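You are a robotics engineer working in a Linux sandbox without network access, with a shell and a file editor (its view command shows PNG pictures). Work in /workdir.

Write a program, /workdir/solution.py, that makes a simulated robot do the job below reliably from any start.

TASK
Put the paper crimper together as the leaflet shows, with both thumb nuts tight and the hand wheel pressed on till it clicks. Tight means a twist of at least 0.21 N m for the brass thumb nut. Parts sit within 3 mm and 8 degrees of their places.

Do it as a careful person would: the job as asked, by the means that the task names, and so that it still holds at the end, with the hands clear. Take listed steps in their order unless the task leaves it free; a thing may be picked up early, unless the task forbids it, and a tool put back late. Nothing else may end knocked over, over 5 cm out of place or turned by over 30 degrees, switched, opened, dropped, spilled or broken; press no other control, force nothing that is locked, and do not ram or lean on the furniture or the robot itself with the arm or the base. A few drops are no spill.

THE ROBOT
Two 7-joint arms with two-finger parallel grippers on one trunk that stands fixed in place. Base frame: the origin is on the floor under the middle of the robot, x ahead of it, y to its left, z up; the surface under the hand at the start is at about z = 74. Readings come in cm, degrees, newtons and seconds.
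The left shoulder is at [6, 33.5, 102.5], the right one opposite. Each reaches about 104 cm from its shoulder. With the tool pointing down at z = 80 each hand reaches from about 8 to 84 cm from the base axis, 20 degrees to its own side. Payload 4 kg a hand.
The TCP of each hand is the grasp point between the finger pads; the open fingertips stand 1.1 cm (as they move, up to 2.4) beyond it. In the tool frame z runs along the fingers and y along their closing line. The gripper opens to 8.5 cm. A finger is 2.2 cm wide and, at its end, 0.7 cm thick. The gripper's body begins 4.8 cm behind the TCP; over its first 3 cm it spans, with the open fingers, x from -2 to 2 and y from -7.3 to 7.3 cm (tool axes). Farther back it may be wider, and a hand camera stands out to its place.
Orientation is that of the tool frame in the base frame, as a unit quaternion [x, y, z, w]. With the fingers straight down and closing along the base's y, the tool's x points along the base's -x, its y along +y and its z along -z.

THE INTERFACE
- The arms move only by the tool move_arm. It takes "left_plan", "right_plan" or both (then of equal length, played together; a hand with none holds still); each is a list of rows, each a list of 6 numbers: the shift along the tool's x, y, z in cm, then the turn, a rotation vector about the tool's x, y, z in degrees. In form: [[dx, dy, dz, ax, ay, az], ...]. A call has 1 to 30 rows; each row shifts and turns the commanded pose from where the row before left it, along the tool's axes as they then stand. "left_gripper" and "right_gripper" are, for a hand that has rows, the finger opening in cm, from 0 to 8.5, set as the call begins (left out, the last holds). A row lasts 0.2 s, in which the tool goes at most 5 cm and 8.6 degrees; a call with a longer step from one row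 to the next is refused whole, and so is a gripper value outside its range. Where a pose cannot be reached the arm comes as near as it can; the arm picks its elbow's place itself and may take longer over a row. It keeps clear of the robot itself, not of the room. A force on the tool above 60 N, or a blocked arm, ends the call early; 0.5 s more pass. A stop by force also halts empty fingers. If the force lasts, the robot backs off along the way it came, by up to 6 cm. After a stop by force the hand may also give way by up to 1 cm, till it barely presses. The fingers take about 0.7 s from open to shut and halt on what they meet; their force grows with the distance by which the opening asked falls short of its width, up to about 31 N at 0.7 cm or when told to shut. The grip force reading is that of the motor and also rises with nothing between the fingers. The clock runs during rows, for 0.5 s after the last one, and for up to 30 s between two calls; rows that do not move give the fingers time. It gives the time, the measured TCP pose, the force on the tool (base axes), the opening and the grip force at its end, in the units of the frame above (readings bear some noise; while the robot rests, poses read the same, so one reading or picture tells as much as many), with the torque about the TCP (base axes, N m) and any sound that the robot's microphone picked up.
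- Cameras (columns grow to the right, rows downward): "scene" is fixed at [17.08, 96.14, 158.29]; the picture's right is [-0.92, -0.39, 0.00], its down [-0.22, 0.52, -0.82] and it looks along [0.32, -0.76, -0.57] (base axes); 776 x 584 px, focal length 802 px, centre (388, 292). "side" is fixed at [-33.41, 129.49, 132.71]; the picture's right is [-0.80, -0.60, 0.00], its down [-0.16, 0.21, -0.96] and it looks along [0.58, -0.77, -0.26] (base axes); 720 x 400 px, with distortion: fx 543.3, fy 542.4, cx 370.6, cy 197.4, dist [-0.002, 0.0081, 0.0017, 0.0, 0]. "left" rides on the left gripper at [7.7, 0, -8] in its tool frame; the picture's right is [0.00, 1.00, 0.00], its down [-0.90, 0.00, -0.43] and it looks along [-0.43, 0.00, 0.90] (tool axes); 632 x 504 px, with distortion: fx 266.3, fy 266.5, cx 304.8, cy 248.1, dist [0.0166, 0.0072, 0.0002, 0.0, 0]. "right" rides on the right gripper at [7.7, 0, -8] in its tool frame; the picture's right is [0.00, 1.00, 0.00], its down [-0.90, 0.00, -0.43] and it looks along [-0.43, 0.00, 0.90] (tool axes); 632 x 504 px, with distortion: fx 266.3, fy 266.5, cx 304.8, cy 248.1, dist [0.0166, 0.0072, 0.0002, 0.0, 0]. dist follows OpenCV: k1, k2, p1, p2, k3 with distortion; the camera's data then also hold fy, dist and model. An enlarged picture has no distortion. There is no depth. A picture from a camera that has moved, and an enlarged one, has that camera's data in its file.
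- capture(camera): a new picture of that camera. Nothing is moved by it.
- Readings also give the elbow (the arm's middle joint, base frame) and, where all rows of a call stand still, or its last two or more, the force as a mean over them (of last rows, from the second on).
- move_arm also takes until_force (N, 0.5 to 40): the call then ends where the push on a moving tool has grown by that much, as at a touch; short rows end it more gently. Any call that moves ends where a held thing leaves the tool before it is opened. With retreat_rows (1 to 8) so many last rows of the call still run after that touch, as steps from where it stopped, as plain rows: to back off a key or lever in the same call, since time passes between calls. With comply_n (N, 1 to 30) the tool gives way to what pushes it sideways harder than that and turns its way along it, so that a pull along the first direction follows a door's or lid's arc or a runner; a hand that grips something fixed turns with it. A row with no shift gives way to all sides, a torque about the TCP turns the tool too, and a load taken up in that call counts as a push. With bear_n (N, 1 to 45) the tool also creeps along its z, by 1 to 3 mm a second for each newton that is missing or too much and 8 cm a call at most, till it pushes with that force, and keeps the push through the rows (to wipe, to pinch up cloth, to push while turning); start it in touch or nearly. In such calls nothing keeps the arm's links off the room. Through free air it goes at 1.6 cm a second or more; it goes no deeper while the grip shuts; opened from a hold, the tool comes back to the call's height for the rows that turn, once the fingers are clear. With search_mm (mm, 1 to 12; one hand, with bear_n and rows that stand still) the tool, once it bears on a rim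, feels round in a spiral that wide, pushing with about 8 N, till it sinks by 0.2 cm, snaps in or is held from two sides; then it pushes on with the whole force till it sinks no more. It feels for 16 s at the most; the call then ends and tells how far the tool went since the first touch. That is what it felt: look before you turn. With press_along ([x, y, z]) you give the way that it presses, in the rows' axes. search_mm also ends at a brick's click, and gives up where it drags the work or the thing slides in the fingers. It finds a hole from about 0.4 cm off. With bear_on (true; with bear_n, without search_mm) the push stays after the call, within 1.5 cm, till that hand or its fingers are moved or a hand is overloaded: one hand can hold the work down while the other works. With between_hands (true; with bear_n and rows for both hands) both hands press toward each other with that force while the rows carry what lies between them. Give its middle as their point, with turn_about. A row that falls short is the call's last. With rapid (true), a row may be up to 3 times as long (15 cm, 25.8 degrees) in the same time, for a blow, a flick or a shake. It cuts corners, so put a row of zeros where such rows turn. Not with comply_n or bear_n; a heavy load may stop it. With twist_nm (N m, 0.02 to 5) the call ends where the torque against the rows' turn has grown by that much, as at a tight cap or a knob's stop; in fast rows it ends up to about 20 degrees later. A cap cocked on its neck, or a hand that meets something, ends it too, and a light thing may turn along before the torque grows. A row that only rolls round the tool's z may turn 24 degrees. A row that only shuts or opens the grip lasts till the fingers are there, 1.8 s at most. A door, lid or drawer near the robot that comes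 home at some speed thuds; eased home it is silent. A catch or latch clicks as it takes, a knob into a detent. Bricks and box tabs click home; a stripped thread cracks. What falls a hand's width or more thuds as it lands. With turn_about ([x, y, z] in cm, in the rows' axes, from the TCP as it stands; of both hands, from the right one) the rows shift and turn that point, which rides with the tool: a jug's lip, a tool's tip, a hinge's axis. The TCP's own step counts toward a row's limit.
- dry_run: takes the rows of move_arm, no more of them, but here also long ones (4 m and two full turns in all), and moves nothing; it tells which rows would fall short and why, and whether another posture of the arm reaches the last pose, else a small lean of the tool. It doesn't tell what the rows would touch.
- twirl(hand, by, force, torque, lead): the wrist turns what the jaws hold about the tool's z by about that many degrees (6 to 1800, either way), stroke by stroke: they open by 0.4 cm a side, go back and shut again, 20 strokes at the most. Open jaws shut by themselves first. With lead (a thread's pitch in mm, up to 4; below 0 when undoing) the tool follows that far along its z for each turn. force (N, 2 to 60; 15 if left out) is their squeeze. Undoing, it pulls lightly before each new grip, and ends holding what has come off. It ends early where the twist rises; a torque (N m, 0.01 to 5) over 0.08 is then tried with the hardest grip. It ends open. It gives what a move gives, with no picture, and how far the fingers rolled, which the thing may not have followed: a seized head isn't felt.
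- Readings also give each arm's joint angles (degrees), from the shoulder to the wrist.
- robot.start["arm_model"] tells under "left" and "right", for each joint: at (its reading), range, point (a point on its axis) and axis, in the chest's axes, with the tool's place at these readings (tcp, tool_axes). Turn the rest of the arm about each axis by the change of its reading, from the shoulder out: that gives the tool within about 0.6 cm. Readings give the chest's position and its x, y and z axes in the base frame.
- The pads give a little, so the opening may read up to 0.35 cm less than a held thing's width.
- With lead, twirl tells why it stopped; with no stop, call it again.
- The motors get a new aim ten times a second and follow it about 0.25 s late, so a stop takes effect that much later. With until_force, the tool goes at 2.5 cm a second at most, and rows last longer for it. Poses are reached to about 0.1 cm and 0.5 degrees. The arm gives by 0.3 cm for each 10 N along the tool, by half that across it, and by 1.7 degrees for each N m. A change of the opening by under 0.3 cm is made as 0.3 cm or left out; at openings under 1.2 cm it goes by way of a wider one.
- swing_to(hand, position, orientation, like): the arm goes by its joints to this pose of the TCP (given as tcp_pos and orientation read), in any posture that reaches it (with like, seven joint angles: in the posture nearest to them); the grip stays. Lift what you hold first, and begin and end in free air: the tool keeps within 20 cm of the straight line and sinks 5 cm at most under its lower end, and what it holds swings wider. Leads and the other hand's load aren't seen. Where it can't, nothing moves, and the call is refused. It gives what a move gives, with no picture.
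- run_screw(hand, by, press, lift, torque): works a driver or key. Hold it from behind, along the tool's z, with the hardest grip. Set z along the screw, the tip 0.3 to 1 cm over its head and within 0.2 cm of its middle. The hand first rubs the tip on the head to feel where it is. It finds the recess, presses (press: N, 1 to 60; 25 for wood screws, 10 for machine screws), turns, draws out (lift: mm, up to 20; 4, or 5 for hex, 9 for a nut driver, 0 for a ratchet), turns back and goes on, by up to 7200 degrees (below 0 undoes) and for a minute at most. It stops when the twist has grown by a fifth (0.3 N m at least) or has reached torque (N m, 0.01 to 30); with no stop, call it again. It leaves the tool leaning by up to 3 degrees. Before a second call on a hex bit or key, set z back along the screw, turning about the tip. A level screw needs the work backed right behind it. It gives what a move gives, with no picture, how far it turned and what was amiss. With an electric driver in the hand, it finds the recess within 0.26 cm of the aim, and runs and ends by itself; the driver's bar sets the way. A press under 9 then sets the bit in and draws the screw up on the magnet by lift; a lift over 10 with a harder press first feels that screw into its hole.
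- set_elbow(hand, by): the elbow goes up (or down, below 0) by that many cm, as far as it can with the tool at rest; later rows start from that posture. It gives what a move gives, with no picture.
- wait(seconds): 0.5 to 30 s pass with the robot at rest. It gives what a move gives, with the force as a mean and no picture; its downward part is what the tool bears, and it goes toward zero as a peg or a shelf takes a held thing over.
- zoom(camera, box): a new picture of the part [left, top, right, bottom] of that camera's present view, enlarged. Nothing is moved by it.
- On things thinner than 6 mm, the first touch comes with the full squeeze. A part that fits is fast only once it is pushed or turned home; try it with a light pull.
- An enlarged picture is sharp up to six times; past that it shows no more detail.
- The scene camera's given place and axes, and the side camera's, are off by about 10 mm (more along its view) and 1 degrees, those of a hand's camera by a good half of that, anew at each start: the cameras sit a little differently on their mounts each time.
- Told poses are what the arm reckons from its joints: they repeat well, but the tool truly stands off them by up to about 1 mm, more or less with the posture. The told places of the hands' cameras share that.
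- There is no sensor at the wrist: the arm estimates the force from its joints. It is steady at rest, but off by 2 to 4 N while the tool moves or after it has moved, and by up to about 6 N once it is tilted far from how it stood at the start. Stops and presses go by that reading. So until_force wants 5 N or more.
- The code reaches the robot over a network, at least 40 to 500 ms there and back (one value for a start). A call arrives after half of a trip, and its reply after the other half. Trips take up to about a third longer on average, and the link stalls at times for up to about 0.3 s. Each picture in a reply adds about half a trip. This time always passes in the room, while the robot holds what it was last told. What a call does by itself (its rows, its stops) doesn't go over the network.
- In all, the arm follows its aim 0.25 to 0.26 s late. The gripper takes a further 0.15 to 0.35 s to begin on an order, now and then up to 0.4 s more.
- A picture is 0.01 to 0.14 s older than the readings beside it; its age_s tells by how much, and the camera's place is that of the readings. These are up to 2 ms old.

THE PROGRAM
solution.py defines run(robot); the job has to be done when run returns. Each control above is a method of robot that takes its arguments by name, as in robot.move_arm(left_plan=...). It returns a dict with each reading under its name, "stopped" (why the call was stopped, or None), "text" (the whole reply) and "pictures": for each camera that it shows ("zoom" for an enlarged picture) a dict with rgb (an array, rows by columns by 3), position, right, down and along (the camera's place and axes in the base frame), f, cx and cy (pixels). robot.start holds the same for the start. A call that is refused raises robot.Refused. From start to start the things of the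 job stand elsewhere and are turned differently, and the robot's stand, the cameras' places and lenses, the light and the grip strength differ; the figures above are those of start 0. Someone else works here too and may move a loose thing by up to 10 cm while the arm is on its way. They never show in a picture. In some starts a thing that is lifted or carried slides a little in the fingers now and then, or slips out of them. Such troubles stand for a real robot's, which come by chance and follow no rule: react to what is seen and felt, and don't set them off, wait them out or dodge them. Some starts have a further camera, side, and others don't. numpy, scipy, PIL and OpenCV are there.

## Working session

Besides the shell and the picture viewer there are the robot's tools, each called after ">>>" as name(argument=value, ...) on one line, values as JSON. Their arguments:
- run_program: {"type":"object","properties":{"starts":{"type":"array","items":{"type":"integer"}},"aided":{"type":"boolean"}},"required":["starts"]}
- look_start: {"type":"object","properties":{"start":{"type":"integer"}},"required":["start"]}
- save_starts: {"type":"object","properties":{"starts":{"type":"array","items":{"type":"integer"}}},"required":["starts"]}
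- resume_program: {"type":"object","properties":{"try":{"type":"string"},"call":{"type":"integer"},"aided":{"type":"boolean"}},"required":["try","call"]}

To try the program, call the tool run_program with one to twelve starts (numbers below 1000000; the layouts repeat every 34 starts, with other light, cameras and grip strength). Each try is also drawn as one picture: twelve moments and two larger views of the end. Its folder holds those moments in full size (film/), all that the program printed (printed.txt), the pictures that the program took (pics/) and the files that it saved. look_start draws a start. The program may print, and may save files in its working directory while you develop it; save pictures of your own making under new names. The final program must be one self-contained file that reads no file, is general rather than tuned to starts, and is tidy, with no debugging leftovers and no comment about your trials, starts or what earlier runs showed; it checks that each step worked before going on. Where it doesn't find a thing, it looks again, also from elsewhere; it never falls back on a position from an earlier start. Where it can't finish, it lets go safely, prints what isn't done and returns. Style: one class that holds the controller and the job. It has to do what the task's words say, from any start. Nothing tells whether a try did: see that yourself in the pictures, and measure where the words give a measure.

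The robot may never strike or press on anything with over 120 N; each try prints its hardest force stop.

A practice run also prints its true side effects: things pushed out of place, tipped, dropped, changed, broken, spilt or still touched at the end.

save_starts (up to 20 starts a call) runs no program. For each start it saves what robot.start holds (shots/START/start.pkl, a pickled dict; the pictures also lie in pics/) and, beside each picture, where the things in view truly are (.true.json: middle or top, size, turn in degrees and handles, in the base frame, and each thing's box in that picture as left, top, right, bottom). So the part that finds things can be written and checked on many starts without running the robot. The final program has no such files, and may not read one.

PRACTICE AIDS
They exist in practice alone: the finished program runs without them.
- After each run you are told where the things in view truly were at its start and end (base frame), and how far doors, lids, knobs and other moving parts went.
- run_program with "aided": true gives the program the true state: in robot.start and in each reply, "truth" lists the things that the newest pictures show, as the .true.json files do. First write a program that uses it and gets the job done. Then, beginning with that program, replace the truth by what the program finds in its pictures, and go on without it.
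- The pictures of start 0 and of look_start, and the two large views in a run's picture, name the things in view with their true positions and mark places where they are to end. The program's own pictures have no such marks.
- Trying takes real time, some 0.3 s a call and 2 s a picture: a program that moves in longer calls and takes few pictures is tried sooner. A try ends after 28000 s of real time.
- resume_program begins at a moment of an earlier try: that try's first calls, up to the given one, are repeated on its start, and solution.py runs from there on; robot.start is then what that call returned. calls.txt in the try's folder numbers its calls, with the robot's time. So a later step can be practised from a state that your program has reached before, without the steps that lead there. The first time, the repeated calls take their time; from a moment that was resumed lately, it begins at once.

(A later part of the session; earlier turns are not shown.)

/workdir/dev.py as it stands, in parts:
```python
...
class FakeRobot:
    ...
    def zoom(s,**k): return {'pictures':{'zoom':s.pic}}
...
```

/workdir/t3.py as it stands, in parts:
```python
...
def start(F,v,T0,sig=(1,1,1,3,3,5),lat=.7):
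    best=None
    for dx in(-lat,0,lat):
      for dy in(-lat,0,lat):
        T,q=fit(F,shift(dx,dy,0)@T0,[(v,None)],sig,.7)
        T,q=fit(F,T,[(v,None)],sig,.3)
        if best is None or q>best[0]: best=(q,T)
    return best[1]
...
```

```bash
cd /workdir/runs; for s in 0 1 2; do echo == $s; grep -E "twirl|inspect .*(nut|wheel)" 012_start$s/log.txt | cut -c1-300 | sed 's/  */ /g; s/hand=//; s/by=900 force=15 torque=0.32 lead=1.0//'; done
```

```text
== 0
#208 inspect left thumb nut short 0.71 sure 1.18 frame [ 0. 0.01 0.01 -0.03 0.02 0.05]
 #212 t564.8 twirl right  p[62.99, 0.2, 87.97] F[-0.7, 1.7, -0.9] M[-0.32, -0.03, -0.04] w4.11 g0.1 {'fingers rolled': 880.0, 'strokes': 6}
#213 inspect left thumb nut short 0.47 sure 1.20 frame [ 0.11 0.02 0. 0.01 0.02 -0.1 ]
 #216 t627.6 twirl right  p[63.01, 0.19, 87.77] F[-1.2, 0.2, -0.1] M[-0.1, -0.07, -0.26] w4.11 g0.0 {'fingers rolled': 730.0, 'strokes': 5}
#217 inspect left thumb nut short 0.23 sure 1.23 frame [ 0.06 -0.05 0.02 0.04 0.03 -0.04]
 #219 t692.8 twirl right  p[62.93, 0.23, 87.69] F[-1.1, -0.8, -1.0] M[0.1, -0.22, -0.12] w4.11 g0.1 the twist at the wrist rose to the torque asked for {'fingers rolled': 553.0, 'strokes': 6}
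#220 inspect left thumb nut short 0.11 sure 1.19 frame [ 0.08 0.04 0.01 -0.03 0.01 0. ]
#223 inspect left thumb nut short 0.06 sure 1.20 frame [-0.02 0.01 0.04 0.05 0. -0.06]
#258 inspect right thumb nut short 0.70 sure 1.22 frame [ 0.03 -0.01 0.02 -0.04 -0.02 -0.06]
 #262 t845.2 twirl right  p[66.06, -13.19, 87.91] F[-1.0, 2.9, 1.4] M[-0.71, -0.24, -0.16] w4.11 g0.1 {'fingers rolled': 900.0, 'strokes': 6}
#263 inspect right thumb nut short 0.44 sure 1.21 frame [ 0.12 0.03 0.01 -0. -0. -0.08]
 #265 t906.4 twirl right  p[66.07, -13.16, 87.71] F[1.0, 2.6, 0.4] M[-0.44, 0.19, 0.06] w4.11 g0.1 {'fingers rolled': 730.0, 'strokes': 5}
#266 inspect right thumb nut short 0.25 sure 1.21 frame [ 0.08 -0.04 0.02 -0.01 -0.02 0.03]
 #268 t971.9 twirl right  p[66.02, -13.18, 87.74] F[-0.1, 2.1, 0.1] M[-0.36, 0.04, -0.09] w4.15 g0.1 the twist at the wrist rose to the torque asked for {'fingers rolled': 553.0, 'strokes': 6}
#269 inspect right thumb nut short 0.07 sure 1.23 frame [ 0.15 0.02 0.06 -0.08 0.01 0.01]
#272 inspect right thumb nut short 0.07 sure 1.23 frame [ 0.15 0.03 0.05 -0.08 0.01 -0.22]
#295 inspect hand wheel short -0.11 sure 0.64 frame [ 0.07 0.03 -0.01 0.01 -0.03 -0.14]
== 1
#276 inspect right thumb nut short 0.72 sure 1.21 frame [-0.01 -0.03 0.02 -0.03 -0.02 -0.03]
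 #280 t733.2 twirl right  p[71.04, -13.15, 87.94] F[0.1, 0.8, 0.2] M[-0.25, -0.05, 0.21] w4.11 g0.0 {'fingers rolled': 890.0, 'strokes': 6}
#281 inspect right thumb nut short 0.40 sure 1.19 frame [ 0.02 0.05 0.09 0. -0.02 0.03]
 #283 t808.0 twirl right  p[71.02, -13.24, 87.83] F[-1.1, 2.0, -0.5] M[-0.31, -0.35, 0.16] w4.11 g0.0 {'fingers rolled': 900.0, 'strokes': 6}
#284 inspect right thumb nut short 0.16 sure 1.17 frame [ 0. 0.05 0.09 -0.01 -0.02 0.03]
 #286 t860.3 twirl right  p[71.05, -13.16, 87.74] F[-0.2, 0.3, 0.7] M[0.03, -0.02, 0.34] w4.11 g0.1 the twist at the wrist rose to the torque asked for {'fingers rolled': 383.0, 'strokes': 5}
#287 inspect right thumb nut short 0.11 sure 1.22 frame [ 0.09 0. 0.07 -0.08 0.01 0.05]
#290 inspect right thumb nut short 0.11 sure 1.23 frame [ 0.08 0.01 0.09 -0.07 0.02 -0.13]
#303 inspect left thumb nut short 0.71 sure 1.15 frame [-0.03 -0.05 -0.02 -0.03 -0.04 0.05]
 #306 t954.5 twirl right  p[68.02, 0.26, 87.79] F[-2.4, 0.7, 0.0] M[-0.27, -0.32, 0.03] w4.11 g0.0 {'fingers rolled': 880.0, 'strokes': 6}
#307 inspect left thumb nut short 0.50 sure 1.23 frame [ 0.01 0.03 0. -0.01 -0.01 -0. ]
 #309 t1016.7 twirl right  p[68.02, 0.21, 87.86] F[-0.9, 0.5, 0.1] M[-0.31, -0.1, 0.04] w4.11 g0.0 {'fingers rolled': 720.0, 'strokes': 5}
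#310 inspect left thumb nut short 0.29 sure 1.22 frame [-0. 0.03 -0. -0. -0. 0. ]
 #312 t1083.4 twirl right  p[67.97, 0.24, 87.59] F[-1.0, 0.9, -0.6] M[-0.17, -0.13, -0.12] w4.11 g0.0 the twist at the wrist rose to the torque asked for {'fingers rolled': 579.0, 'strokes': 6}
#313 inspect left thumb nut short 0.08 sure 1.16 frame [-0.02 -0.12 0.03 0.14 0.07 -0.11]
#316 inspect left thumb nut short 0.10 sure 1.18 frame [-0.02 -0.08 0. 0.13 0.08 -0.15]
#342 inspect hand wheel short -0.12 sure 0.63 frame [ 0.05 0.07 0.03 -0.01 -0.03 -0.12]
== 2
#195 inspect right thumb nut short 0.71 sure 1.21 frame [ 0.14 0.04 0.03 -0.03 0.04 -0.09]
 #199 t515.5 twirl left  p[61.09, 1.82, 87.86] F[-0.5, -1.3, 1.4] M[0.1, -0.05, -0.11] w4.15 g0.0 {'fingers rolled': 900.0, 'strokes': 6}
#200 inspect right thumb nut short 0.46 sure 1.20 frame [ 0.06 -0.03 0.04 -0.01 -0.01 0.01]
 #202 t576.9 twirl left  p[61.08, 1.81, 87.89] F[-0.2, -1.4, 0.0] M[0.2, 0.0, -0.03] w4.15 g0.1 {'fingers rolled': 720.0, 'strokes': 5}
#203 inspect right thumb nut short 0.26 sure 1.16 frame [ 0.05 -0.03 0.03 -0.02 -0. 0. ]
 #205 t641.9 twirl left  p[61.01, 1.83, 87.56] F[-0.6, -1.9, 0.4] M[0.3, -0.07, -0.13] w4.15 g0.1 the twist at the wrist rose to the torque asked for {'fingers rolled': 553.0, 'strokes': 6}
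#206 inspect right thumb nut short 0.06 sure 1.21 frame [ 0.12 0.08 0.06 0.02 0. -0.12]
#209 inspect right thumb nut short -0.01 sure 1.20 frame [ 0.18 0.07 0.16 0.11 -0.15 -0.36]
#234 inspect left thumb nut short 0.78 sure 1.20 frame [ 0.1 0.02 -0.03 0. -0.02 -0.02]
 #238 t755.0 twirl left  p[58.05, 15.17, 87.81] F[-0.3, -0.4, 1.3] M[0.08, 0.03, -0.1] w4.15 g0.0 {'fingers rolled': 900.0, 'strokes': 6}
#239 inspect left thumb nut short 0.47 sure 1.20 frame [-0.01 -0.03 0.03 0.01 -0.01 -0.17]
 #241 t816.5 twirl left  p[58.01, 15.19, 87.89] F[-1.5, -1.8, 0.3] M[0.25, -0.15, -0.02] w4.15 g0.1 {'fingers rolled': 720.0, 'strokes': 5}
#242 inspect left thumb nut short 0.26 sure 1.19 frame [ 0.02 -0.04 0.02 0.01 -0.01 -0.16]
 #244 t881.6 twirl left  p[58.02, 15.21, 87.75] F[0.4, -1.4, 0.6] M[0.3, 0.1, -0.03] w4.15 g0.0 the twist at the wrist rose to the torque asked for {'fingers rolled': 552.0, 'strokes': 6}
#245 inspect left thumb nut short 0.12 sure 1.19 frame [ 0.07 0.03 0.02 0.01 0.02 -0.14]
#248 inspect left thumb nut short 0.11 sure 1.17 frame [ 0.06 0.02 -0. -0. 0.01 -0.15]
#275 inspect hand wheel short -0.11 sure 0.64 frame [ 0.04 0.14 0.06 -0.02 -0. 0. ]
```

```bash
cd /workdir/runs; for s in 1 2; do echo == $s; tail -26 012_start$s/log.txt | cut -c1-230 | sed 's/  */ /g'; done; ls 012_start2 | grep ov_ | tail -5
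```

```text
== 1
 #320 t1095.7 rplan=1 p[74.56, -37.91, 81.44] F[-0.9, 0.0, -0.4] M[-0.12, -0.38, 0.17] w5.31 g0.0 
 #321 t1097.9 rplan=5 until_force=10 p[74.86, -37.88, 78.41] F[-1.5, 0.2, -1.3] M[0.01, -0.36, 0.37] w5.31 g0.1 
 #322 t1099.9 rplan=3 rgripper=0.0 p[74.84, -37.87, 78.4] F[-1.4, 0.2, -1.3] M[0.0, -0.34, 0.37] w4.35 g31.5 
 #323 t1101.5 rplan=4 p[74.84, -37.94, 81.23] F[-1.3, 0.5, 0.6] M[-0.2, -0.1, 0.05] w4.35 g31.2 
 #324 t1104.1 rplan=9 p[69.66, -19.81, 82.64] F[-1.3, 0.5, -0.4] M[-0.22, -0.18, 0.26] w4.35 g31.8 
#325 held wheel score 0.89 moved [-0.08 0. -0.07 -0. -0.05 0.04]
#325 line_up frame [-0.01 0. 0. -0. -0. -0.02] home [ 69.55 -17.21 82.62 179.98 -0.05 90.09] off [ 0.11 -2.6 0.02 -0.22 0.02 -0.25]
 #326 t1106.1 rplan=1 p[69.59, -19.42, 82.58] F[0.2, 0.3, -0.6] M[-0.09, -0.15, 0.18] w4.35 g31.5 
 #327 t1107.1 rplan=1 p[69.57, -19.45, 82.59] F[-1.4, 0.4, -0.3] M[-0.13, -0.48, 0.13] w4.35 g31.5 
 #328 t1108.0 rplan=1 p[69.61, -19.45, 82.58] F[-1.5, 1.1, -0.7] M[-0.26, -0.36, 0.23] w4.35 g31.3 
 #329 t1111.0 rplan=11 until_force=10 p[69.54, -17.23, 82.71] F[-0.9, 0.1, 0.7] M[0.05, -0.35, -0.02] w4.35 g32.0 
#330 held wheel score 0.88 moved [ 0.21 0.03 -0.14 -0. -0.61 -0.05]
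#330 line_up frame [ 0.02 -0. 0.08 -0.02 -0.02 -0.07] home [ 69.54 -17.43 82.56 179.97 -0.65 89.99] off [-0. 0.2 0.15 -0.89 0.11 0.34]
 #331 t1116.6 lplan=19 lgripper=0.0 p[69.56, 7.07, 84.57] F[-0.6, 0.1, 0.9] M[-0.1, -0.15, 0.13] w0.0 g25.8 
 #332 t1118.6 lplan=5 until_force=7 p[69.56, 4.61, 84.61] F[-1.5, 1.7, 1.4] M[-0.25, -0.34, -0.02] w0.0 g25.1 
 #333 t1119.8 rplan=2 p[69.59, -17.21, 82.69] F[-2.1, -3.1, 0.4] M[0.09, -0.42, 0.12] w4.35 g31.9 
 #334 t1121.0 rplan=2 p[69.59, -17.2, 82.68] F[-0.7, -5.6, 0.9] M[-0.1, -0.18, 0.18] w4.35 g31.7 
 #335 t1122.2 rplan=2 p[69.62, -17.16, 82.69] F[-4.1, -12.2, 3.3] M[-0.25, -0.32, 0.19] w4.35 g32.1 
 #336 t1123.3 rplan=2 p[69.61, -17.03, 82.72] F[-3.7, -19.6, 3.8] M[-0.34, -0.27, 0.15] w4.41 g32.3 {'heard': 'snap'}
 #337 t1124.3 rplan=1 p[69.61, -17.02, 82.72] F[-2.2, -16.2, 3.4] M[-0.41, -0.27, 0.08] w4.41 g31.3 
 #338 t1125.6 lplan=2 p[69.48, 8.64, 84.67] F[0.1, 0.7, -0.6] M[-0.13, -0.09, 0.07] w0.0 g25.9 
 #339 t1130.4 lplan=19 p[36.05, 43.92, 102.08] F[-0.3, 1.6, 0.5] M[-0.29, -0.12, 0.08] w0.0 g25.5 
 #340 t1132.6 rplan=3 rgripper=4.84 p[69.6, -16.95, 82.7] F[-1.5, 1.7, -0.6] M[-0.22, -0.37, -0.01] w4.83 g0.1 
 #341 t1134.2 rplan=4 p[69.42, -15.34, 87.04] F[-0.9, -1.2, -3.6] M[-0.44, -0.35, 0.01] w4.89 g0.5 
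#342 inspect hand wheel short -0.12 sure 0.63 frame [ 0.05 0.07 0.03 -0.01 -0.03 -0.12]
 #343 t1139.3 rplan=16 p[35.91, -44.02, 101.82] F[-1.3, 1.8, -0.2] M[-0.35, -0.25, -0.19] w4.83 g0.1 
== 2
 #253 t898.7 rplan=1 p[64.93, -22.7, 81.36] F[-0.5, 0.0, -0.1] M[0.11, -0.04, 0.17] w5.33 g0.1 
 #254 t899.7 rplan=1 p[64.98, -22.73, 81.47] F[-0.7, 0.1, 0.4] M[0.03, -0.08, 0.14] w5.33 g0.0 
 #255 t901.8 rplan=5 until_force=10 p[64.98, -22.74, 78.49] F[-0.1, -0.4, 0.6] M[0.03, -0.1, 0.17] w5.33 g0.1 
 #256 t904.2 rplan=3 rgripper=0.0 p[65.0, -22.69, 78.52] F[-0.4, -0.3, 3.4] M[-0.04, -0.08, 0.2] w4.37 g25.2 
 #257 t905.8 rplan=4 p[64.93, -22.65, 81.28] F[-0.5, -0.7, 0.2] M[0.07, -0.05, 0.09] w4.37 g24.5 
 #258 t908.4 rplan=9 p[59.42, -4.69, 82.71] F[0.4, -0.4, 1.5] M[0.1, 0.07, 0.2] w4.37 g24.7 
#259 held wheel score 0.90 moved [-0.05 -0.04 -0.01 -0. -0.07 0.01]
#259 line_up frame [ 0.02 0.02 -0.01 0. -0. -0.01] home [ 59.47 -2.02 82.7 -180. -0.08 89.8 ] off [-0.05 -2.67 0.01 0.09 -0.16 0.2 ]
 #260 t910.2 rplan=1 p[59.47, -4.24, 82.72] F[-2.2, 0.5, -0.1] M[0.0, -0.34, 0.19] w4.37 g24.0 
 #261 t912.6 rplan=11 until_force=10 p[59.52, -3.67, 82.65] F[-1.7, -1.2, 0.8] M[0.03, -0.22, 0.2] w4.37 g24.6 stopped in row 8 (right hand): FORCE 
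 #262 t914.5 rplan=8 until_force=10 p[59.51, -3.67, 82.69] F[-0.3, -3.1, 3.1] M[0.15, 0.03, 0.17] w4.37 g24.5 stopped in row 6 (right hand): FORCE 
 #263 t933.0 rplan=6 bear_n=10 press_along=[1.0, 0.0, -0.0] search_mm=2 p[59.45, -1.93, 82.79] F[1.4, -8.3, 2.3] M[0.14, -0.09, 0.06] w4.37 g24.6 {'the right tool went since the first touch': [-0.06, 0.05, -0.01]}
#264 held wheel score 0.95 moved [-0. 0. 0. 0. 0. -0.]
#264 line_up frame [ 0.04 0.04 0.07 -0.02 0. 0.04] home [ 59.5 -1.99 82.78 -179.99 -0.05 89.85] off [-0.05 0.06 0.01 -0.05 0.8 -0.17]
 #265 t939.2 lplan=19 lgripper=0.0 p[59.45, 22.27, 84.7] F[1.0, -2.2, 0.6] M[0.3, 0.33, -0.1] w0.0 g19.5 
 #266 t941.4 lplan=5 until_force=7 p[59.5, 19.81, 84.72] F[-2.0, -0.9, 0.8] M[0.16, -0.19, 0.06] w0.0 g19.5 
 #267 t942.6 rplan=2 p[59.43, -1.89, 82.79] F[-1.2, -11.7, 4.4] M[0.16, -0.21, 0.09] w4.37 g24.4 
 #268 t943.8 rplan=2 p[59.49, -1.88, 82.79] F[-1.1, -14.1, 4.5] M[-0.08, -0.08, 0.15] w4.37 g25.1 
 #269 t945.0 rplan=2 p[59.56, -1.73, 82.81] F[-2.1, -20.2, 6.5] M[-0.33, -0.18, 0.28] w4.37 g24.6 {'heard': 'snap'}
 #270 t946.0 rplan=1 p[59.51, -1.73, 82.81] F[-1.8, -17.0, 5.4] M[-0.29, -0.14, 0.28] w4.37 g24.5 
 #271 t947.9 lplan=2 p[59.51, 23.7, 84.58] F[0.2, -1.0, 0.9] M[0.08, 0.1, -0.09] w0.0 g19.3 
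 #272 t952.5 lplan=19 p[35.99, 44.11, 101.97] F[-0.4, -2.8, 0.4] M[0.44, 0.01, -0.12] w0.0 g19.7 
 #273 t954.9 rplan=3 rgripper=4.84 p[59.47, -1.72, 82.82] F[0.4, 0.4, 1.3] M[-0.02, 0.05, 0.15] w4.84 g0.0 
 #274 t956.6 rplan=4 p[59.18, -0.4, 87.2] F[-1.0, -0.8, 0.3] M[0.03, -0.22, 0.0] w4.84 g0.1 
#275 inspect hand wheel short -0.11 sure 0.64 frame [ 0.04 0.14 0.06 -0.02 -0. 0. ]
 #276 t962.1 rplan=17 p[36.26, -44.07, 101.92] F[0.2, -0.5, 1.1] M[0.13, 0.05, 0.12] w4.84 g0.1 
ov_0248_inspect.jpg
ov_0251_again.jpg
ov_0259_held.jpg
ov_0264_held.jpg
ov_0275_inspect.jpg
```

View /workdir/runs/012_start2/film.png

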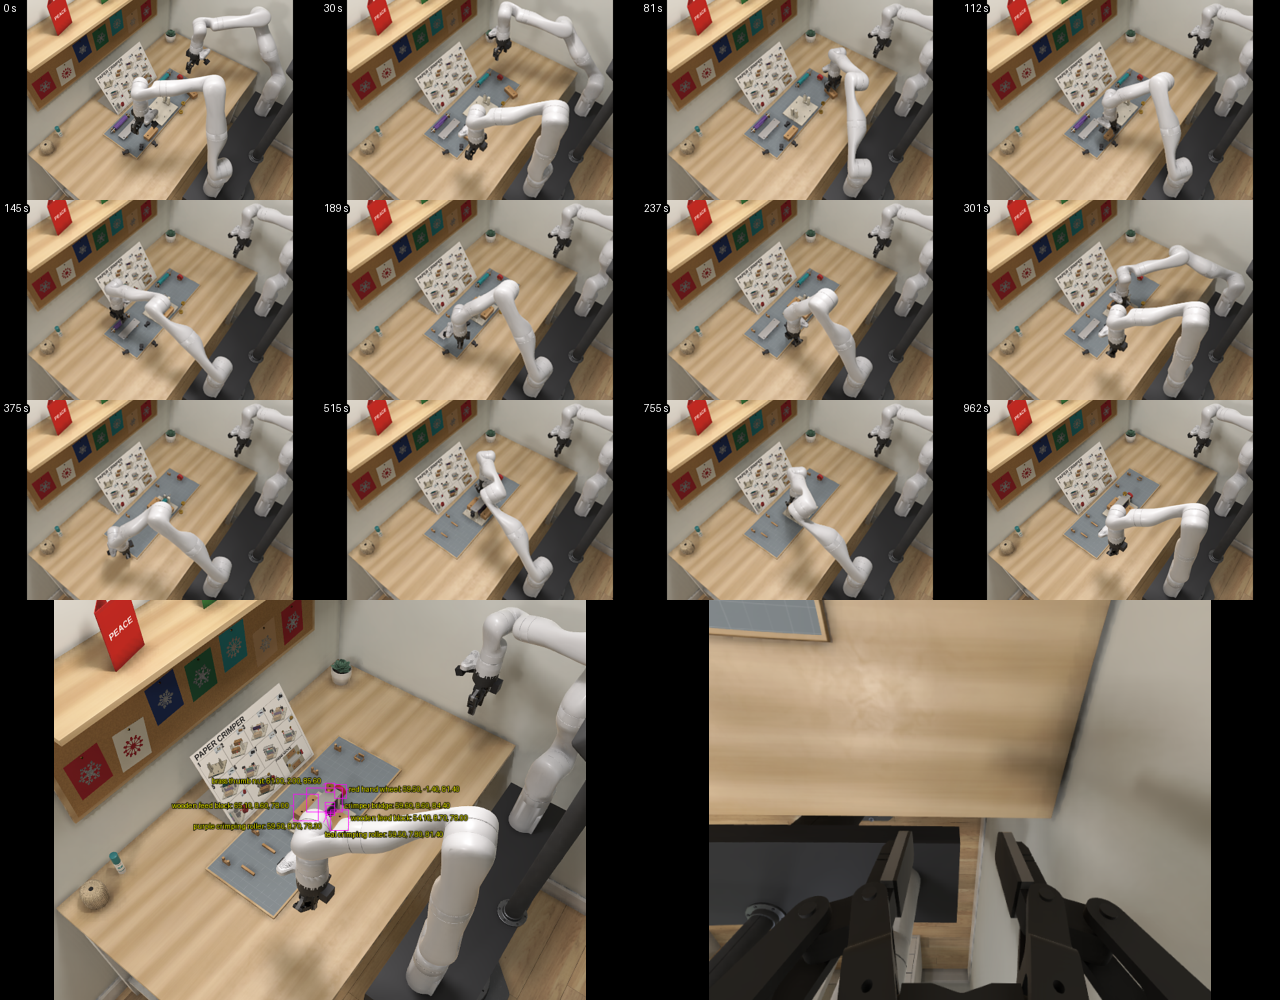

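```bash
cd /workdir; grep -E "^  #20[3-9]" runs/012_start2/log.txt | cut -c1-200; sed -n 204,209p runs/012_start2/calls.txt | cut -c1-200
cat > exp3.py <<'E'
import numpy as np
from scipy.spatial.transform import Rotation
def run(robot):
    def yaw(r): return Rotation.from_quat(r["left_orientation"]).as_euler("zyx",degrees=True)[0]
    def show(t,r): print(t, round(yaw(r),1), r["left_torque"][2], r["left_wrist_force"], r["left_grip_width"], r["left_finger_force"], r.get("heard",""), r["stopped"] or "")
    show("start",robot.wait(seconds=1))
    print(robot.start["left_joint angles"])
    show("grip",robot.move_arm(left_plan=[[0]*6]*4,left_gripper=0))
    for k in range(30):
        r=robot.move_arm(left_plan=[[0,0,0,0,0,2 if k<14 else 5]]+[[0]*6]*4); show(k,r)
        if r.get("heard"): break
E
cp exp3.py solution.py
```

```text
  #204 t578.6  lplan=1 p[61.0, 1.87, 87.87] F[-0.8, -1.3, -0.3] M[0.23, -0.05, -0.05] w4.15 g0.1  
  #205 t641.9 twirl hand=left by=900 force=15 torque=0.32 lead=1.0 p[61.01, 1.83, 87.56] F[-0.6, -1.9, 0.4] M[0.3, -0.07, -0.13] w4.15 g0.1 the twist at the wrist rose to the torque asked for {'finger
  #207 t644.0  lplan=3 lgripper=4.2 p[61.02, 1.83, 87.56] F[-0.5, -2.0, 0.3] M[0.31, -0.04, -0.15] w4.15 g0.1  
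  #208 t645.6  lplan=4 p[61.01, 1.82, 92.14] F[-1.3, -1.2, -1.0] M[0.21, -0.11, -0.22] w4.15 g0.1  
204 578.6 s move_arm
205 641.9 s twirl
206 642.1 s zoom
207 644.0 s move_arm
208 645.6 s move_arm
209 645.8 s zoom
```

>>> resume_program(try="012_start2", call=206)

```text
start 2: the program ran to its end; ended at 699 s after 32 calls; force stops 0; side effects: crimper nut1 is still touched; picture: runs/013_start2/film.png
truly, at the start (base frame, cm): wooden feed block middle [53.5, 26.5, 76.6], turned -90.0 degrees; wooden feed block middle [51.4, -15.9, 76.6], turned -17.0 degrees; purple crimping roller middle [73.8, 32.0, 76.7], turned -4.0 degrees; teal crimping roller middle [73.8, -15.1, 76.7], turned 0.0 degrees; bearing block middle [47.8, 30.2, 75.0], turned -13.0 degrees; bearing block middle [58.0, 45.3, 75.6], turned -125.0 degrees; bearing block middle [52.6, 37.2, 75.9], turned -56.0 degrees; bearing block middle [59.8, 22.3, 75.9], turned -90.0 degrees; crimper bridge middle [66.5, 32.0, 76.3], turned -90.0 degrees; brass thumb nut middle [48.2, 0.9, 74.7], turned 149.0 degrees; brass thumb nut middle [50.7, -5.3, 75.6], turned -168.0 degrees; red hand wheel middle [65.0, -22.4, 77.1], turned 0.0 degrees; crimper frame middle [59.5, 8.5, 80.4], turned -90.0 degrees; crimper project board middle [64.0, 8.5, 75.7], turned -90.0 degrees
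truly, at the end (base frame, cm): wooden feed block middle [54.1, 8.5, 78.0], turned 90.0 degrees; wooden feed block middle [65.1, 8.5, 78.0], turned -90.0 degrees; purple crimping roller middle [59.5, 8.5, 78.3], turned 140.0 degrees; teal crimping roller middle [59.5, 7.3, 81.4], turned 173.0 degrees; bearing block middle [59.5, 16.0, 79.8], turned 90.0 degrees; bearing block middle [59.5, 1.1, 82.9], turned -90.0 degrees; bearing block middle [59.5, 1.1, 79.8], turned -90.0 degrees; bearing block middle [59.6, 15.9, 82.9], turned 90.0 degrees; crimper bridge middle [59.6, 8.5, 84.4], turned 90.0 degrees; brass thumb nut middle [48.2, 0.9, 74.7], turned 149.0 degrees; brass thumb nut middle [61.0, 1.8, 85.6], turned -82.0 degrees; red hand wheel middle [65.0, -22.4, 77.1], turned 0.0 degrees; crimper frame middle [59.5, 8.5, 80.4], turned -90.0 degrees; crimper project board middle [64.0, 8.5, 75.7], turned -90.0 degrees; crimper leaflet middle [89.4, 6.7, 87.3], turned -90.0 degrees
start 62.8 -0.13 [-0.6, -1.9, 0.4] 4.15 0.1  
[25.6, 52.9, -9.3, 55.3, 7.5, 72.3, 29.3]
grip 62.8 -0.06 [0.4, -2.4, 0.6] 2.71 24.7  
0 64.5 0.04 [-1.2, -1.4, 0.4] 2.71 25.3  
1 66.2 0.04 [-0.9, -0.9, 0.2] 2.71 24.6  
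2 68.5 0.05 [-1.0, -0.4, 0.0] 2.76 25.0  
3 70.3 0.12 [-0.8, 0.4, 0.9] 2.76 24.7  
4 72.4 0.09 [-2.2, 0.6, 0.7] 2.76 25.0  
5 74.3 0.08 [-1.2, -0.3, 1.7] 2.81 24.9  
6 76.4 0.14 [-0.9, -1.4, 0.8] 2.81 25.2  
7 78.6 -0.05 [-3.1, -0.4, 1.6] 2.81 25.3  
8 80.5 -0.02 [-1.6, -1.7, 0.6] 2.81 24.4  
9 82.5 0.08 [0.1, -0.3, 1.1] 2.81 24.9  
10 84.5 0.03 [-0.2, -0.1, 1.3] 2.81 24.8  
11 86.7 -0.11 [1.1, 0.1, 1.9] 2.76 24.3  
12 88.9 -0.15 [0.2, 0.9, 1.6] 2.76 24.7  
13 90.6 -0.16 [0.3, -0.1, 1.7] 2.71 24.9  
14 95.6 0.0 [-0.9, 0.5, 2.2] 2.71 24.9  
15 100.6 0.17 [-1.3, -1.8, 0.1] 2.76 24.7  
16 105.5 -0.04 [-1.0, -0.7, 0.4] 2.81 24.6  
17 110.4 -0.11 [-0.9, 0.8, 0.6] 2.81 24.6  
18 115.4 0.02 [-0.2, -2.0, -0.5] 2.81 25.0  
19 120.7 -0.12 [-1.5, 0.5, 0.4] 2.76 25.2  
20 125.3 -0.09 [-0.3, 0.2, -0.3] 2.68 24.7  
21 130.3 0.01 [-1.7, -0.8, 0.2] 2.76 24.8  
22 135.3 0.0 [-0.2, -0.1, 0.5] 2.76 25.2  
23 140.5 -0.1 [-1.1, -0.4, 2.0] 2.81 25.1  
24 145.4 -0.03 [-0.6, -2.4, 1.7] 2.81 24.5  
25 150.7 -0.1 [-0.7, -2.1, 0.8] 2.76 24.6  
26 155.4 -0.09 [-2.8, -2.8, 0.5] 2.71 25.0  
27 160.4 0.08 [0.7, 0.2, 0.6] 2.76 24.9  
28 165.3 0.04 [-0.5, -0.6, 1.6] 2.76 25.4  
29 170.5 0.0 [-0.4, 0.2, 1.1] 2.81 25.1
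```

```bash
cd /workdir; cat > exp3.py <<'E'
import numpy as np
from scipy.spatial.transform import Rotation
def run(robot):
    def yaw(r): return Rotation.from_quat(r["left_orientation"]).as_euler("zyx",degrees=True)[0]
    def nut(r):
        return [t.get("turn", t.get("turned")) for t in r.get("truth",[]) if "nut" in str(t.get("name",t)) and (t.get("middle") or [0,0,0])[2]>84]
    out=[]
    def show(t,r): out.append(f"{yaw(r):.0f}:{r['left_torque'][2]:+.2f}w{r['left_grip_width']}{nut(r)}{r.get('heard','')}")
    def flush(t): print(t," ".join(out)); out.clear()
    def roll(a,n):
        for k in range(n): show(k,robot.move_arm(left_plan=[[0,0,0,0,0,a]]+[[0]*6]*4))
    r=robot.zoom(camera="left",box=[200,200,400,400]); print([t for t in r["truth"] if "nut" in str(t)][:1])
    roll(2,6); flush("open+")
    roll(-2,6); flush("open-")
    show("grip",robot.move_arm(left_plan=[[0]*6]*4,left_gripper=0))
    roll(-2,25); flush("loosen")
    roll(2,40); flush("tighten")
E
cp exp3.py solution.py
```

```text
(no output)
```

>>> resume_program(try="012_start2", call=206, aided=true)

```text
start 2: the program ran to its end; ended at 780 s after 79 calls; force stops 0; side effects: crimper nut1 is still touched; picture: runs/014_start2/film.png
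truly, at the start (base frame, cm): wooden feed block middle [53.5, 26.5, 76.6], turned -90.0 degrees; wooden feed block middle [51.4, -15.9, 76.6], turned -17.0 degrees; purple crimping roller middle [73.8, 32.0, 76.7], turned -4.0 degrees; teal crimping roller middle [73.8, -15.1, 76.7], turned 0.0 degrees; bearing block middle [47.8, 30.2, 75.0], turned -13.0 degrees; bearing block middle [58.0, 45.3, 75.6], turned -125.0 degrees; bearing block middle [52.6, 37.2, 75.9], turned -56.0 degrees; bearing block middle [59.8, 22.3, 75.9], turned -90.0 degrees; crimper bridge middle [66.5, 32.0, 76.3], turned -90.0 degrees; brass thumb nut middle [48.2, 0.9, 74.7], turned 149.0 degrees; brass thumb nut middle [50.7, -5.3, 75.6], turned -168.0 degrees; red hand wheel middle [65.0, -22.4, 77.1], turned 0.0 degrees; crimper frame middle [59.5, 8.5, 80.4], turned -90.0 degrees; crimper project board middle [64.0, 8.5, 75.7], turned -90.0 degrees
truly, at the end (base frame, cm): wooden feed block middle [54.1, 8.5, 78.0], turned 90.0 degrees; wooden feed block middle [65.1, 8.5, 78.0], turned -90.0 degrees; purple crimping roller middle [59.5, 8.5, 78.3], turned 6.0 degrees; teal crimping roller middle [59.5, 7.3, 81.4], turned 160.0 degrees; bearing block middle [59.5, 16.0, 79.8], turned 90.0 degrees; bearing block middle [59.5, 1.1, 82.9], turned -90.0 degrees; bearing block middle [59.5, 1.1, 79.8], turned -90.0 degrees; bearing block middle [59.5, 15.9, 82.9], turned 90.0 degrees; crimper bridge middle [59.6, 8.5, 84.4], turned 90.0 degrees; brass thumb nut middle [48.2, 0.9, 74.7], turned 149.0 degrees; brass thumb nut middle [61.0, 1.8, 85.6], turned -78.0 degrees; red hand wheel middle [65.0, -22.4, 77.1], turned 0.0 degrees; crimper frame middle [59.5, 8.5, 80.4], turned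 -90.0 degrees; crimper project board middle [64.0, 8.5, 75.7], turned -90.0 degrees; crimper leaflet middle [89.4, 6.7, 87.3], turned -90.0 degrees
[{'name': 'brass thumb nut', 'centre': [48.2, 0.9, 74.7], 'size': [2.8, 2.8, 1.5], 'yaw': 149.0, 'tilt': 0, 'foot_top_z': [74.0, 75.5]}]
open+ 65:-0.06w4.15[] 67:-0.04w4.15[] 69:-0.11w4.15[] 70:-0.11w4.15[] 73:-0.10w4.15[] 75:-0.05w4.15[]
open- 73:-0.04w4.15[] 71:+0.00w4.15[] 69:-0.04w4.15[] 67:-0.12w4.15[] 65:-0.13w4.15[] 63:-0.07w4.15[]
loosen 63:-0.03w2.71[] 61:-0.22w2.71[] 59:-0.27w2.71[] 57:-0.27w2.71[] 55:-0.28w2.71[] 53:-0.12w2.71[] 51:-0.24w2.71[] 49:-0.14w2.71[] 47:-0.06w2.71[] 45:-0.23w2.71[] 43:-0.10w2.71[] 41:-0.07w2.71[] 39:-0.09w2.71[] 37:-0.15w2.71[] 35:-0.11w2.71[] 33:-0.07w2.71[] 31:-0.08w2.71[] 29:-0.04w2.71[] 27:-0.11w2.71[] 25:-0.07w2.71[] 23:-0.09w2.71[] 21:-0.13w2.71[] 19:-0.21w2.71[] 17:-0.17w2.71[] 15:-0.07w2.71[] 13:-0.03w2.71[]
tighten 14:-0.02w2.71[] 17:-0.14w2.71[] 19:-0.09w2.71[] 21:-0.06w2.71[] 23:-0.09w2.71[] 25:-0.05w2.71[] 27:-0.08w2.71[] 29:-0.03w2.71[] 31:+0.01w2.71[] 33:+0.02w2.71[] 35:-0.02w2.71[] 36:-0.03w2.71[] 39:+0.00w2.71[] 41:-0.03w2.71[] 43:+0.01w2.71[] 45:+0.04w2.71[] 47:-0.06w2.71[] 49:+0.05w2.71[] 51:+0.04w2.68[] 52:+0.05w2.68[] 54:-0.01w2.71[] 56:+0.11w2.71[] 58:+0.12w2.71[] 61:+0.04w2.71[] 62:+0.13w2.71[] 64:+0.14w2.71[] 66:+0.15w2.76[] 68:+0.15w2.76[] 71:+0.15w2.76[] 73:+0.19w2.81[] 74:+0.10w2.81[] 76:+0.10w2.81[] 78:+0.01w2.81[] 80:+0.00w2.81[] 82:-0.04w2.81[] 84:+0.02w2.76[] 87:-0.13w2.76[] 89:-0.18w2.76[] 90:-0.07w2.71[] 92:+0.15w2.71[]
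```

```bash
cd /workdir; cat > exp3.py <<'E'
import numpy as np
from scipy.spatial.transform import Rotation
H="left"
def run(robot):
    def yaw(r): return Rotation.from_quat(r[H+"_orientation"]).as_euler("zyx",degrees=True)[0]
    def nut():
        r=robot.zoom(camera=H,box=[0,0,632,504])
        return [t["yaw"] for t in r["truth"] if "nut" in t["name"] and t["centre"][2]>84]
    def show(t,r): print(t,f"{yaw(r):.0f} M{r[H+'_torque'][2]:+.2f} w{r[H+'_grip_width']} nut{nut()} {r.get('heard','')} rolled {r.get('fingers rolled')} {r.get('strokes')} t{r['clock']}",(r["stopped"] or "")[:70])
    print(nut())
    for tq in (0.32,0.32,0.45,0.45,0.7):
        show(f"twirl{tq}",robot.twirl(hand=H,by=120,force=15,torque=tq))
    show("twirl60",robot.twirl(hand=H,by=120,force=60,torque=1.0))
    for speed in (8,24):
        show("grip",robot.move_arm(**{H+"_plan":[[0]*6]*4,H+"_gripper":0}))
        show(f"roll{speed}",robot.move_arm(**{H+"_plan":[[0,0,0,0,0,speed]]*(72//speed)}))
        robot.move_arm(**{H+"_plan":[[0]*6]*4,H+"_gripper":4})
        robot.move_arm(**{H+"_plan":[[0,0,0,0,0,-12]]*6})
    show("grip",robot.move_arm(**{H+"_plan":[[0]*6]*4,H+"_gripper":0}))
    for k in range(12):
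        show("loosen",robot.move_arm(**{H+"_plan":[[0,0,0,0,0,-5]]+[[0]*6]*10}))
E
cp exp3.py solution.py
```

```text
(no output)
```

>>> resume_program(try="012_start2", call=206, aided=true)

```text
start 2: the program ran to its end; ended at 856 s after 51 calls; force stops 0; side effects: crimper nut1 is still touched; picture: runs/015_start2/film.png
truly, at the start (base frame, cm): wooden feed block middle [53.5, 26.5, 76.6], turned -90.0 degrees; wooden feed block middle [51.4, -15.9, 76.6], turned -17.0 degrees; purple crimping roller middle [73.8, 32.0, 76.7], turned -4.0 degrees; teal crimping roller middle [73.8, -15.1, 76.7], turned 0.0 degrees; bearing block middle [47.8, 30.2, 75.0], turned -13.0 degrees; bearing block middle [58.0, 45.3, 75.6], turned -125.0 degrees; bearing block middle [52.6, 37.2, 75.9], turned -56.0 degrees; bearing block middle [59.8, 22.3, 75.9], turned -90.0 degrees; crimper bridge middle [66.5, 32.0, 76.3], turned -90.0 degrees; brass thumb nut middle [48.2, 0.9, 74.7], turned 149.0 degrees; brass thumb nut middle [50.7, -5.3, 75.6], turned -168.0 degrees; red hand wheel middle [65.0, -22.4, 77.1], turned 0.0 degrees; crimper frame middle [59.5, 8.5, 80.4], turned -90.0 degrees; crimper project board middle [64.0, 8.5, 75.7], turned -90.0 degrees
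truly, at the end (base frame, cm): wooden feed block middle [54.1, 8.5, 78.0], turned 90.0 degrees; wooden feed block middle [65.1, 8.4, 78.0], turned -90.0 degrees; purple crimping roller middle [59.5, 8.5, 78.3], turned 9.0 degrees; teal crimping roller middle [59.5, 7.3, 81.4], turned 40.0 degrees; bearing block middle [59.5, 15.9, 79.8], turned 90.0 degrees; bearing block middle [59.5, 1.1, 82.9], turned -90.0 degrees; bearing block middle [59.5, 1.1, 79.8], turned -90.0 degrees; bearing block middle [59.6, 15.9, 82.9], turned 90.0 degrees; crimper bridge middle [59.6, 8.4, 84.4], turned 90.0 degrees; brass thumb nut middle [48.2, 0.9, 74.7], turned 149.0 degrees; brass thumb nut middle [61.0, 1.8, 85.6], turned -80.0 degrees; red hand wheel middle [65.0, -22.4, 77.1], turned 0.0 degrees; crimper frame middle [59.5, 8.5, 80.4], turned -90.0 degrees; crimper project board middle [64.0, 8.5, 75.7], turned -90.0 degrees; crimper leaflet middle [89.4, 6.7, 87.3], turned -90.0 degrees
[-77.0]
twirl0.32 -177 M-0.05 w4.15 nut[-78.0]  rolled 120.0 2 t654.0 
twirl0.32 129 M-0.05 w4.15 nut[-80.0]  rolled 113.0 6 t702.3 the twist at the wrist rose to the torque asked for
twirl0.45 136 M-0.13 w4.2 nut[-81.0]  rolled 60.0 3 t728.2 the twist at the wrist rose to the torque asked for
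twirl0.45 -164 M-0.17 w4.2 nut[-82.0]  rolled 120.0 2 t745.5 
twirl0.7 -164 M-0.10 w4.2 nut[-82.0]  rolled 120.0 2 t769.4 
twirl60 -165 M-0.11 w4.2 nut[-83.0]  rolled 120.0 2 t794.4 
grip -165 M-0.01 w2.76 nut[-83.0]  rolled None None t796.7 
roll8 -123 M-0.17 w2.81 nut[-83.0]  rolled None None t799.6 
grip 165 M-0.01 w2.76 nut[-83.0]  rolled None None t806.3 
roll24 -123 M+0.09 w2.81 nut[-83.0]  rolled None None t808.6 
grip 165 M+0.03 w2.76 nut[-83.0]  rolled None None t815.1 
loosen 160 M+0.04 w2.71 nut[-83.0]  rolled None None t818.5 
loosen 155 M-0.16 w2.71 nut[-83.0]  rolled None None t821.8 
loosen 150 M-0.06 w2.76 nut[-82.0]  rolled None None t825.1 
loosen 145 M-0.12 w2.81 nut[-82.0]  rolled None None t828.4 
loosen 140 M-0.06 w2.81 nut[-82.0]  rolled None None t831.7 
loosen 135 M-0.08 w2.76 nut[-82.0]  rolled None None t835.0 
loosen 130 M-0.13 w2.71 nut[-82.0]  rolled None None t838.3 
loosen 125 M-0.13 w2.71 nut[-81.0]  rolled None None t841.6 
loosen 120 M-0.29 w2.76 nut[-81.0]  rolled None None t845.0 
loosen 115 M-0.28 w2.81 nut[-80.0]  rolled None None t848.3 
loosen 110 M-0.16 w2.81 nut[-80.0]  rolled None None t852.4 
loosen 105 M-0.03 w2.81 nut[-80.0]  rolled None None t856.0
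```

```bash
cd /workdir; cat > exp3.py <<'E'
import numpy as np
from scipy.spatial.transform import Rotation
H="left"
def run(robot):
    def yaw(r): return Rotation.from_quat(r[H+"_orientation"]).as_euler("zyx",degrees=True)[0]
    def nut():
        r=robot.zoom(camera=H,box=[0,0,632,504])
        return [t["yaw"] for t in r["truth"] if "nut" in t["name"] and t["centre"][2]>84][0]
    def mv(rows,**k): return robot.move_arm(**{H+"_plan":rows},**k)
    def show(t,r): print(t,f"{yaw(r):.0f} M{r[H+'_torque'][2]:+.2f} w{r[H+'_grip_width']} nut{nut()} {r.get('heard','')}",(r["stopped"] or "")[:60])
    def roll(a,n): return [[0,0,0,0,0,a]]*n
    for tq in (0.05,0.1,0.15):
        r=mv(roll(2,30),twist_nm=tq); print("open",tq,round(yaw(r)),(r["stopped"] or "")[:90]); d=62.8-yaw(r); mv(roll(d/5,5))
    r=mv(roll(0,4),**{H+"_gripper":0}); r=mv(roll(-2,30)); show("loosened",r)
    for tq in (0.12,0.16,0.2,0.24,0.28,0.2,0.24,0.28,0.32,0.36):
        r=mv(roll(2.3,30),twist_nm=tq); show(tq,r)
        d=3-yaw(r); r=mv(roll(d/20,20)); show("   back",r)
E
cp exp3.py solution.py
```

```text
(no output)
```

>>> resume_program(try="012_start2", call=206, aided=true)

```text
start 2: the program ran to its end; ended at 786 s after 49 calls; force stops 0; side effects: crimper nut1 is still touched; picture: runs/016_start2/film.png
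truly, at the start (base frame, cm): wooden feed block middle [53.5, 26.5, 76.6], turned -90.0 degrees; wooden feed block middle [51.4, -15.9, 76.6], turned -17.0 degrees; purple crimping roller middle [73.8, 32.0, 76.7], turned -4.0 degrees; teal crimping roller middle [73.8, -15.1, 76.7], turned 0.0 degrees; bearing block middle [47.8, 30.2, 75.0], turned -13.0 degrees; bearing block middle [58.0, 45.3, 75.6], turned -125.0 degrees; bearing block middle [52.6, 37.2, 75.9], turned -56.0 degrees; bearing block middle [59.8, 22.3, 75.9], turned -90.0 degrees; crimper bridge middle [66.5, 32.0, 76.3], turned -90.0 degrees; brass thumb nut middle [48.2, 0.9, 74.7], turned 149.0 degrees; brass thumb nut middle [50.7, -5.3, 75.6], turned -168.0 degrees; red hand wheel middle [65.0, -22.4, 77.1], turned 0.0 degrees; crimper frame middle [59.5, 8.5, 80.4], turned -90.0 degrees; crimper project board middle [64.0, 8.5, 75.7], turned -90.0 degrees
truly, at the end (base frame, cm): wooden feed block middle [54.1, 8.5, 78.0], turned 90.0 degrees; wooden feed block middle [65.1, 8.5, 78.0], turned -90.0 degrees; purple crimping roller middle [59.5, 8.5, 78.3], turned 7.0 degrees; teal crimping roller middle [59.5, 7.3, 81.4], turned 156.0 degrees; bearing block middle [59.5, 16.0, 79.8], turned 90.0 degrees; bearing block middle [59.5, 1.1, 82.9], turned -90.0 degrees; bearing block middle [59.5, 1.1, 79.8], turned -90.0 degrees; bearing block middle [59.5, 15.9, 82.9], turned 90.0 degrees; crimper bridge middle [59.6, 8.5, 84.4], turned 90.0 degrees; brass thumb nut middle [48.2, 0.9, 74.7], turned 149.0 degrees; brass thumb nut middle [61.0, 1.8, 85.6], turned -19.0 degrees; red hand wheel middle [65.0, -22.4, 77.1], turned 0.0 degrees; crimper frame middle [59.5, 8.5, 80.4], turned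 -90.0 degrees; crimper project board middle [64.0, 8.5, 75.7], turned -90.0 degrees; crimper leaflet middle [89.4, 6.7, 87.3], turned -90.0 degrees
open 0.05 69 stopped in row 5 (left hand): the torque grew by the amount asked; the commanded pose is n
open 0.1 123 
open 0.15 123 
loosened 3 M-0.16 w2.71 nut-20.0  
0.12 8 M-0.12 w2.71 nut-25.0  stopped in row 4 (left hand): the torque grew by the amount 
   back 3 M-0.14 w2.71 nut-20.0  
0.16 41 M-0.02 w2.71 nut-58.0  stopped in row 18 (left hand): the torque grew by the amount
   back 3 M-0.08 w2.71 nut-19.0  
0.2 50 M-0.23 w2.71 nut-65.0  stopped in row 21 (left hand): the torque grew by the amount
   back 3 M-0.17 w2.71 nut-18.0  
0.24 46 M-0.19 w2.71 nut-61.0  stopped in row 20 (left hand): the torque grew by the amount
   back 3 M-0.18 w2.71 nut-19.0  
0.28 50 M-0.13 w2.71 nut-65.0  stopped in row 21 (left hand): the torque grew by the amount
   back 3 M-0.09 w2.71 nut-18.0  
0.2 45 M-0.10 w2.71 nut-61.0  stopped in row 20 (left hand): the torque grew by the amount
   back 3 M-0.13 w2.71 nut-18.0  
0.24 50 M-0.25 w2.71 nut-65.0  stopped in row 21 (left hand): the torque grew by the amount
   back 3 M-0.10 w2.71 nut-18.0  
0.28 54 M-0.32 w2.71 nut-69.0  stopped in row 24 (left hand): the torque grew by the amount
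   back 3 M-0.13 w2.68 nut-17.0  
0.32 53 M-0.16 w2.71 nut-68.0  stopped in row 23 (left hand): the torque grew by the amount
   back 3 M-0.02 w2.71 nut-18.0  
0.36 61 M-0.21 w2.71 nut-74.0  stopped in row 27 (left hand): the torque grew by the amount
   back 3 M-0.17 w2.71 nut-19.0
```

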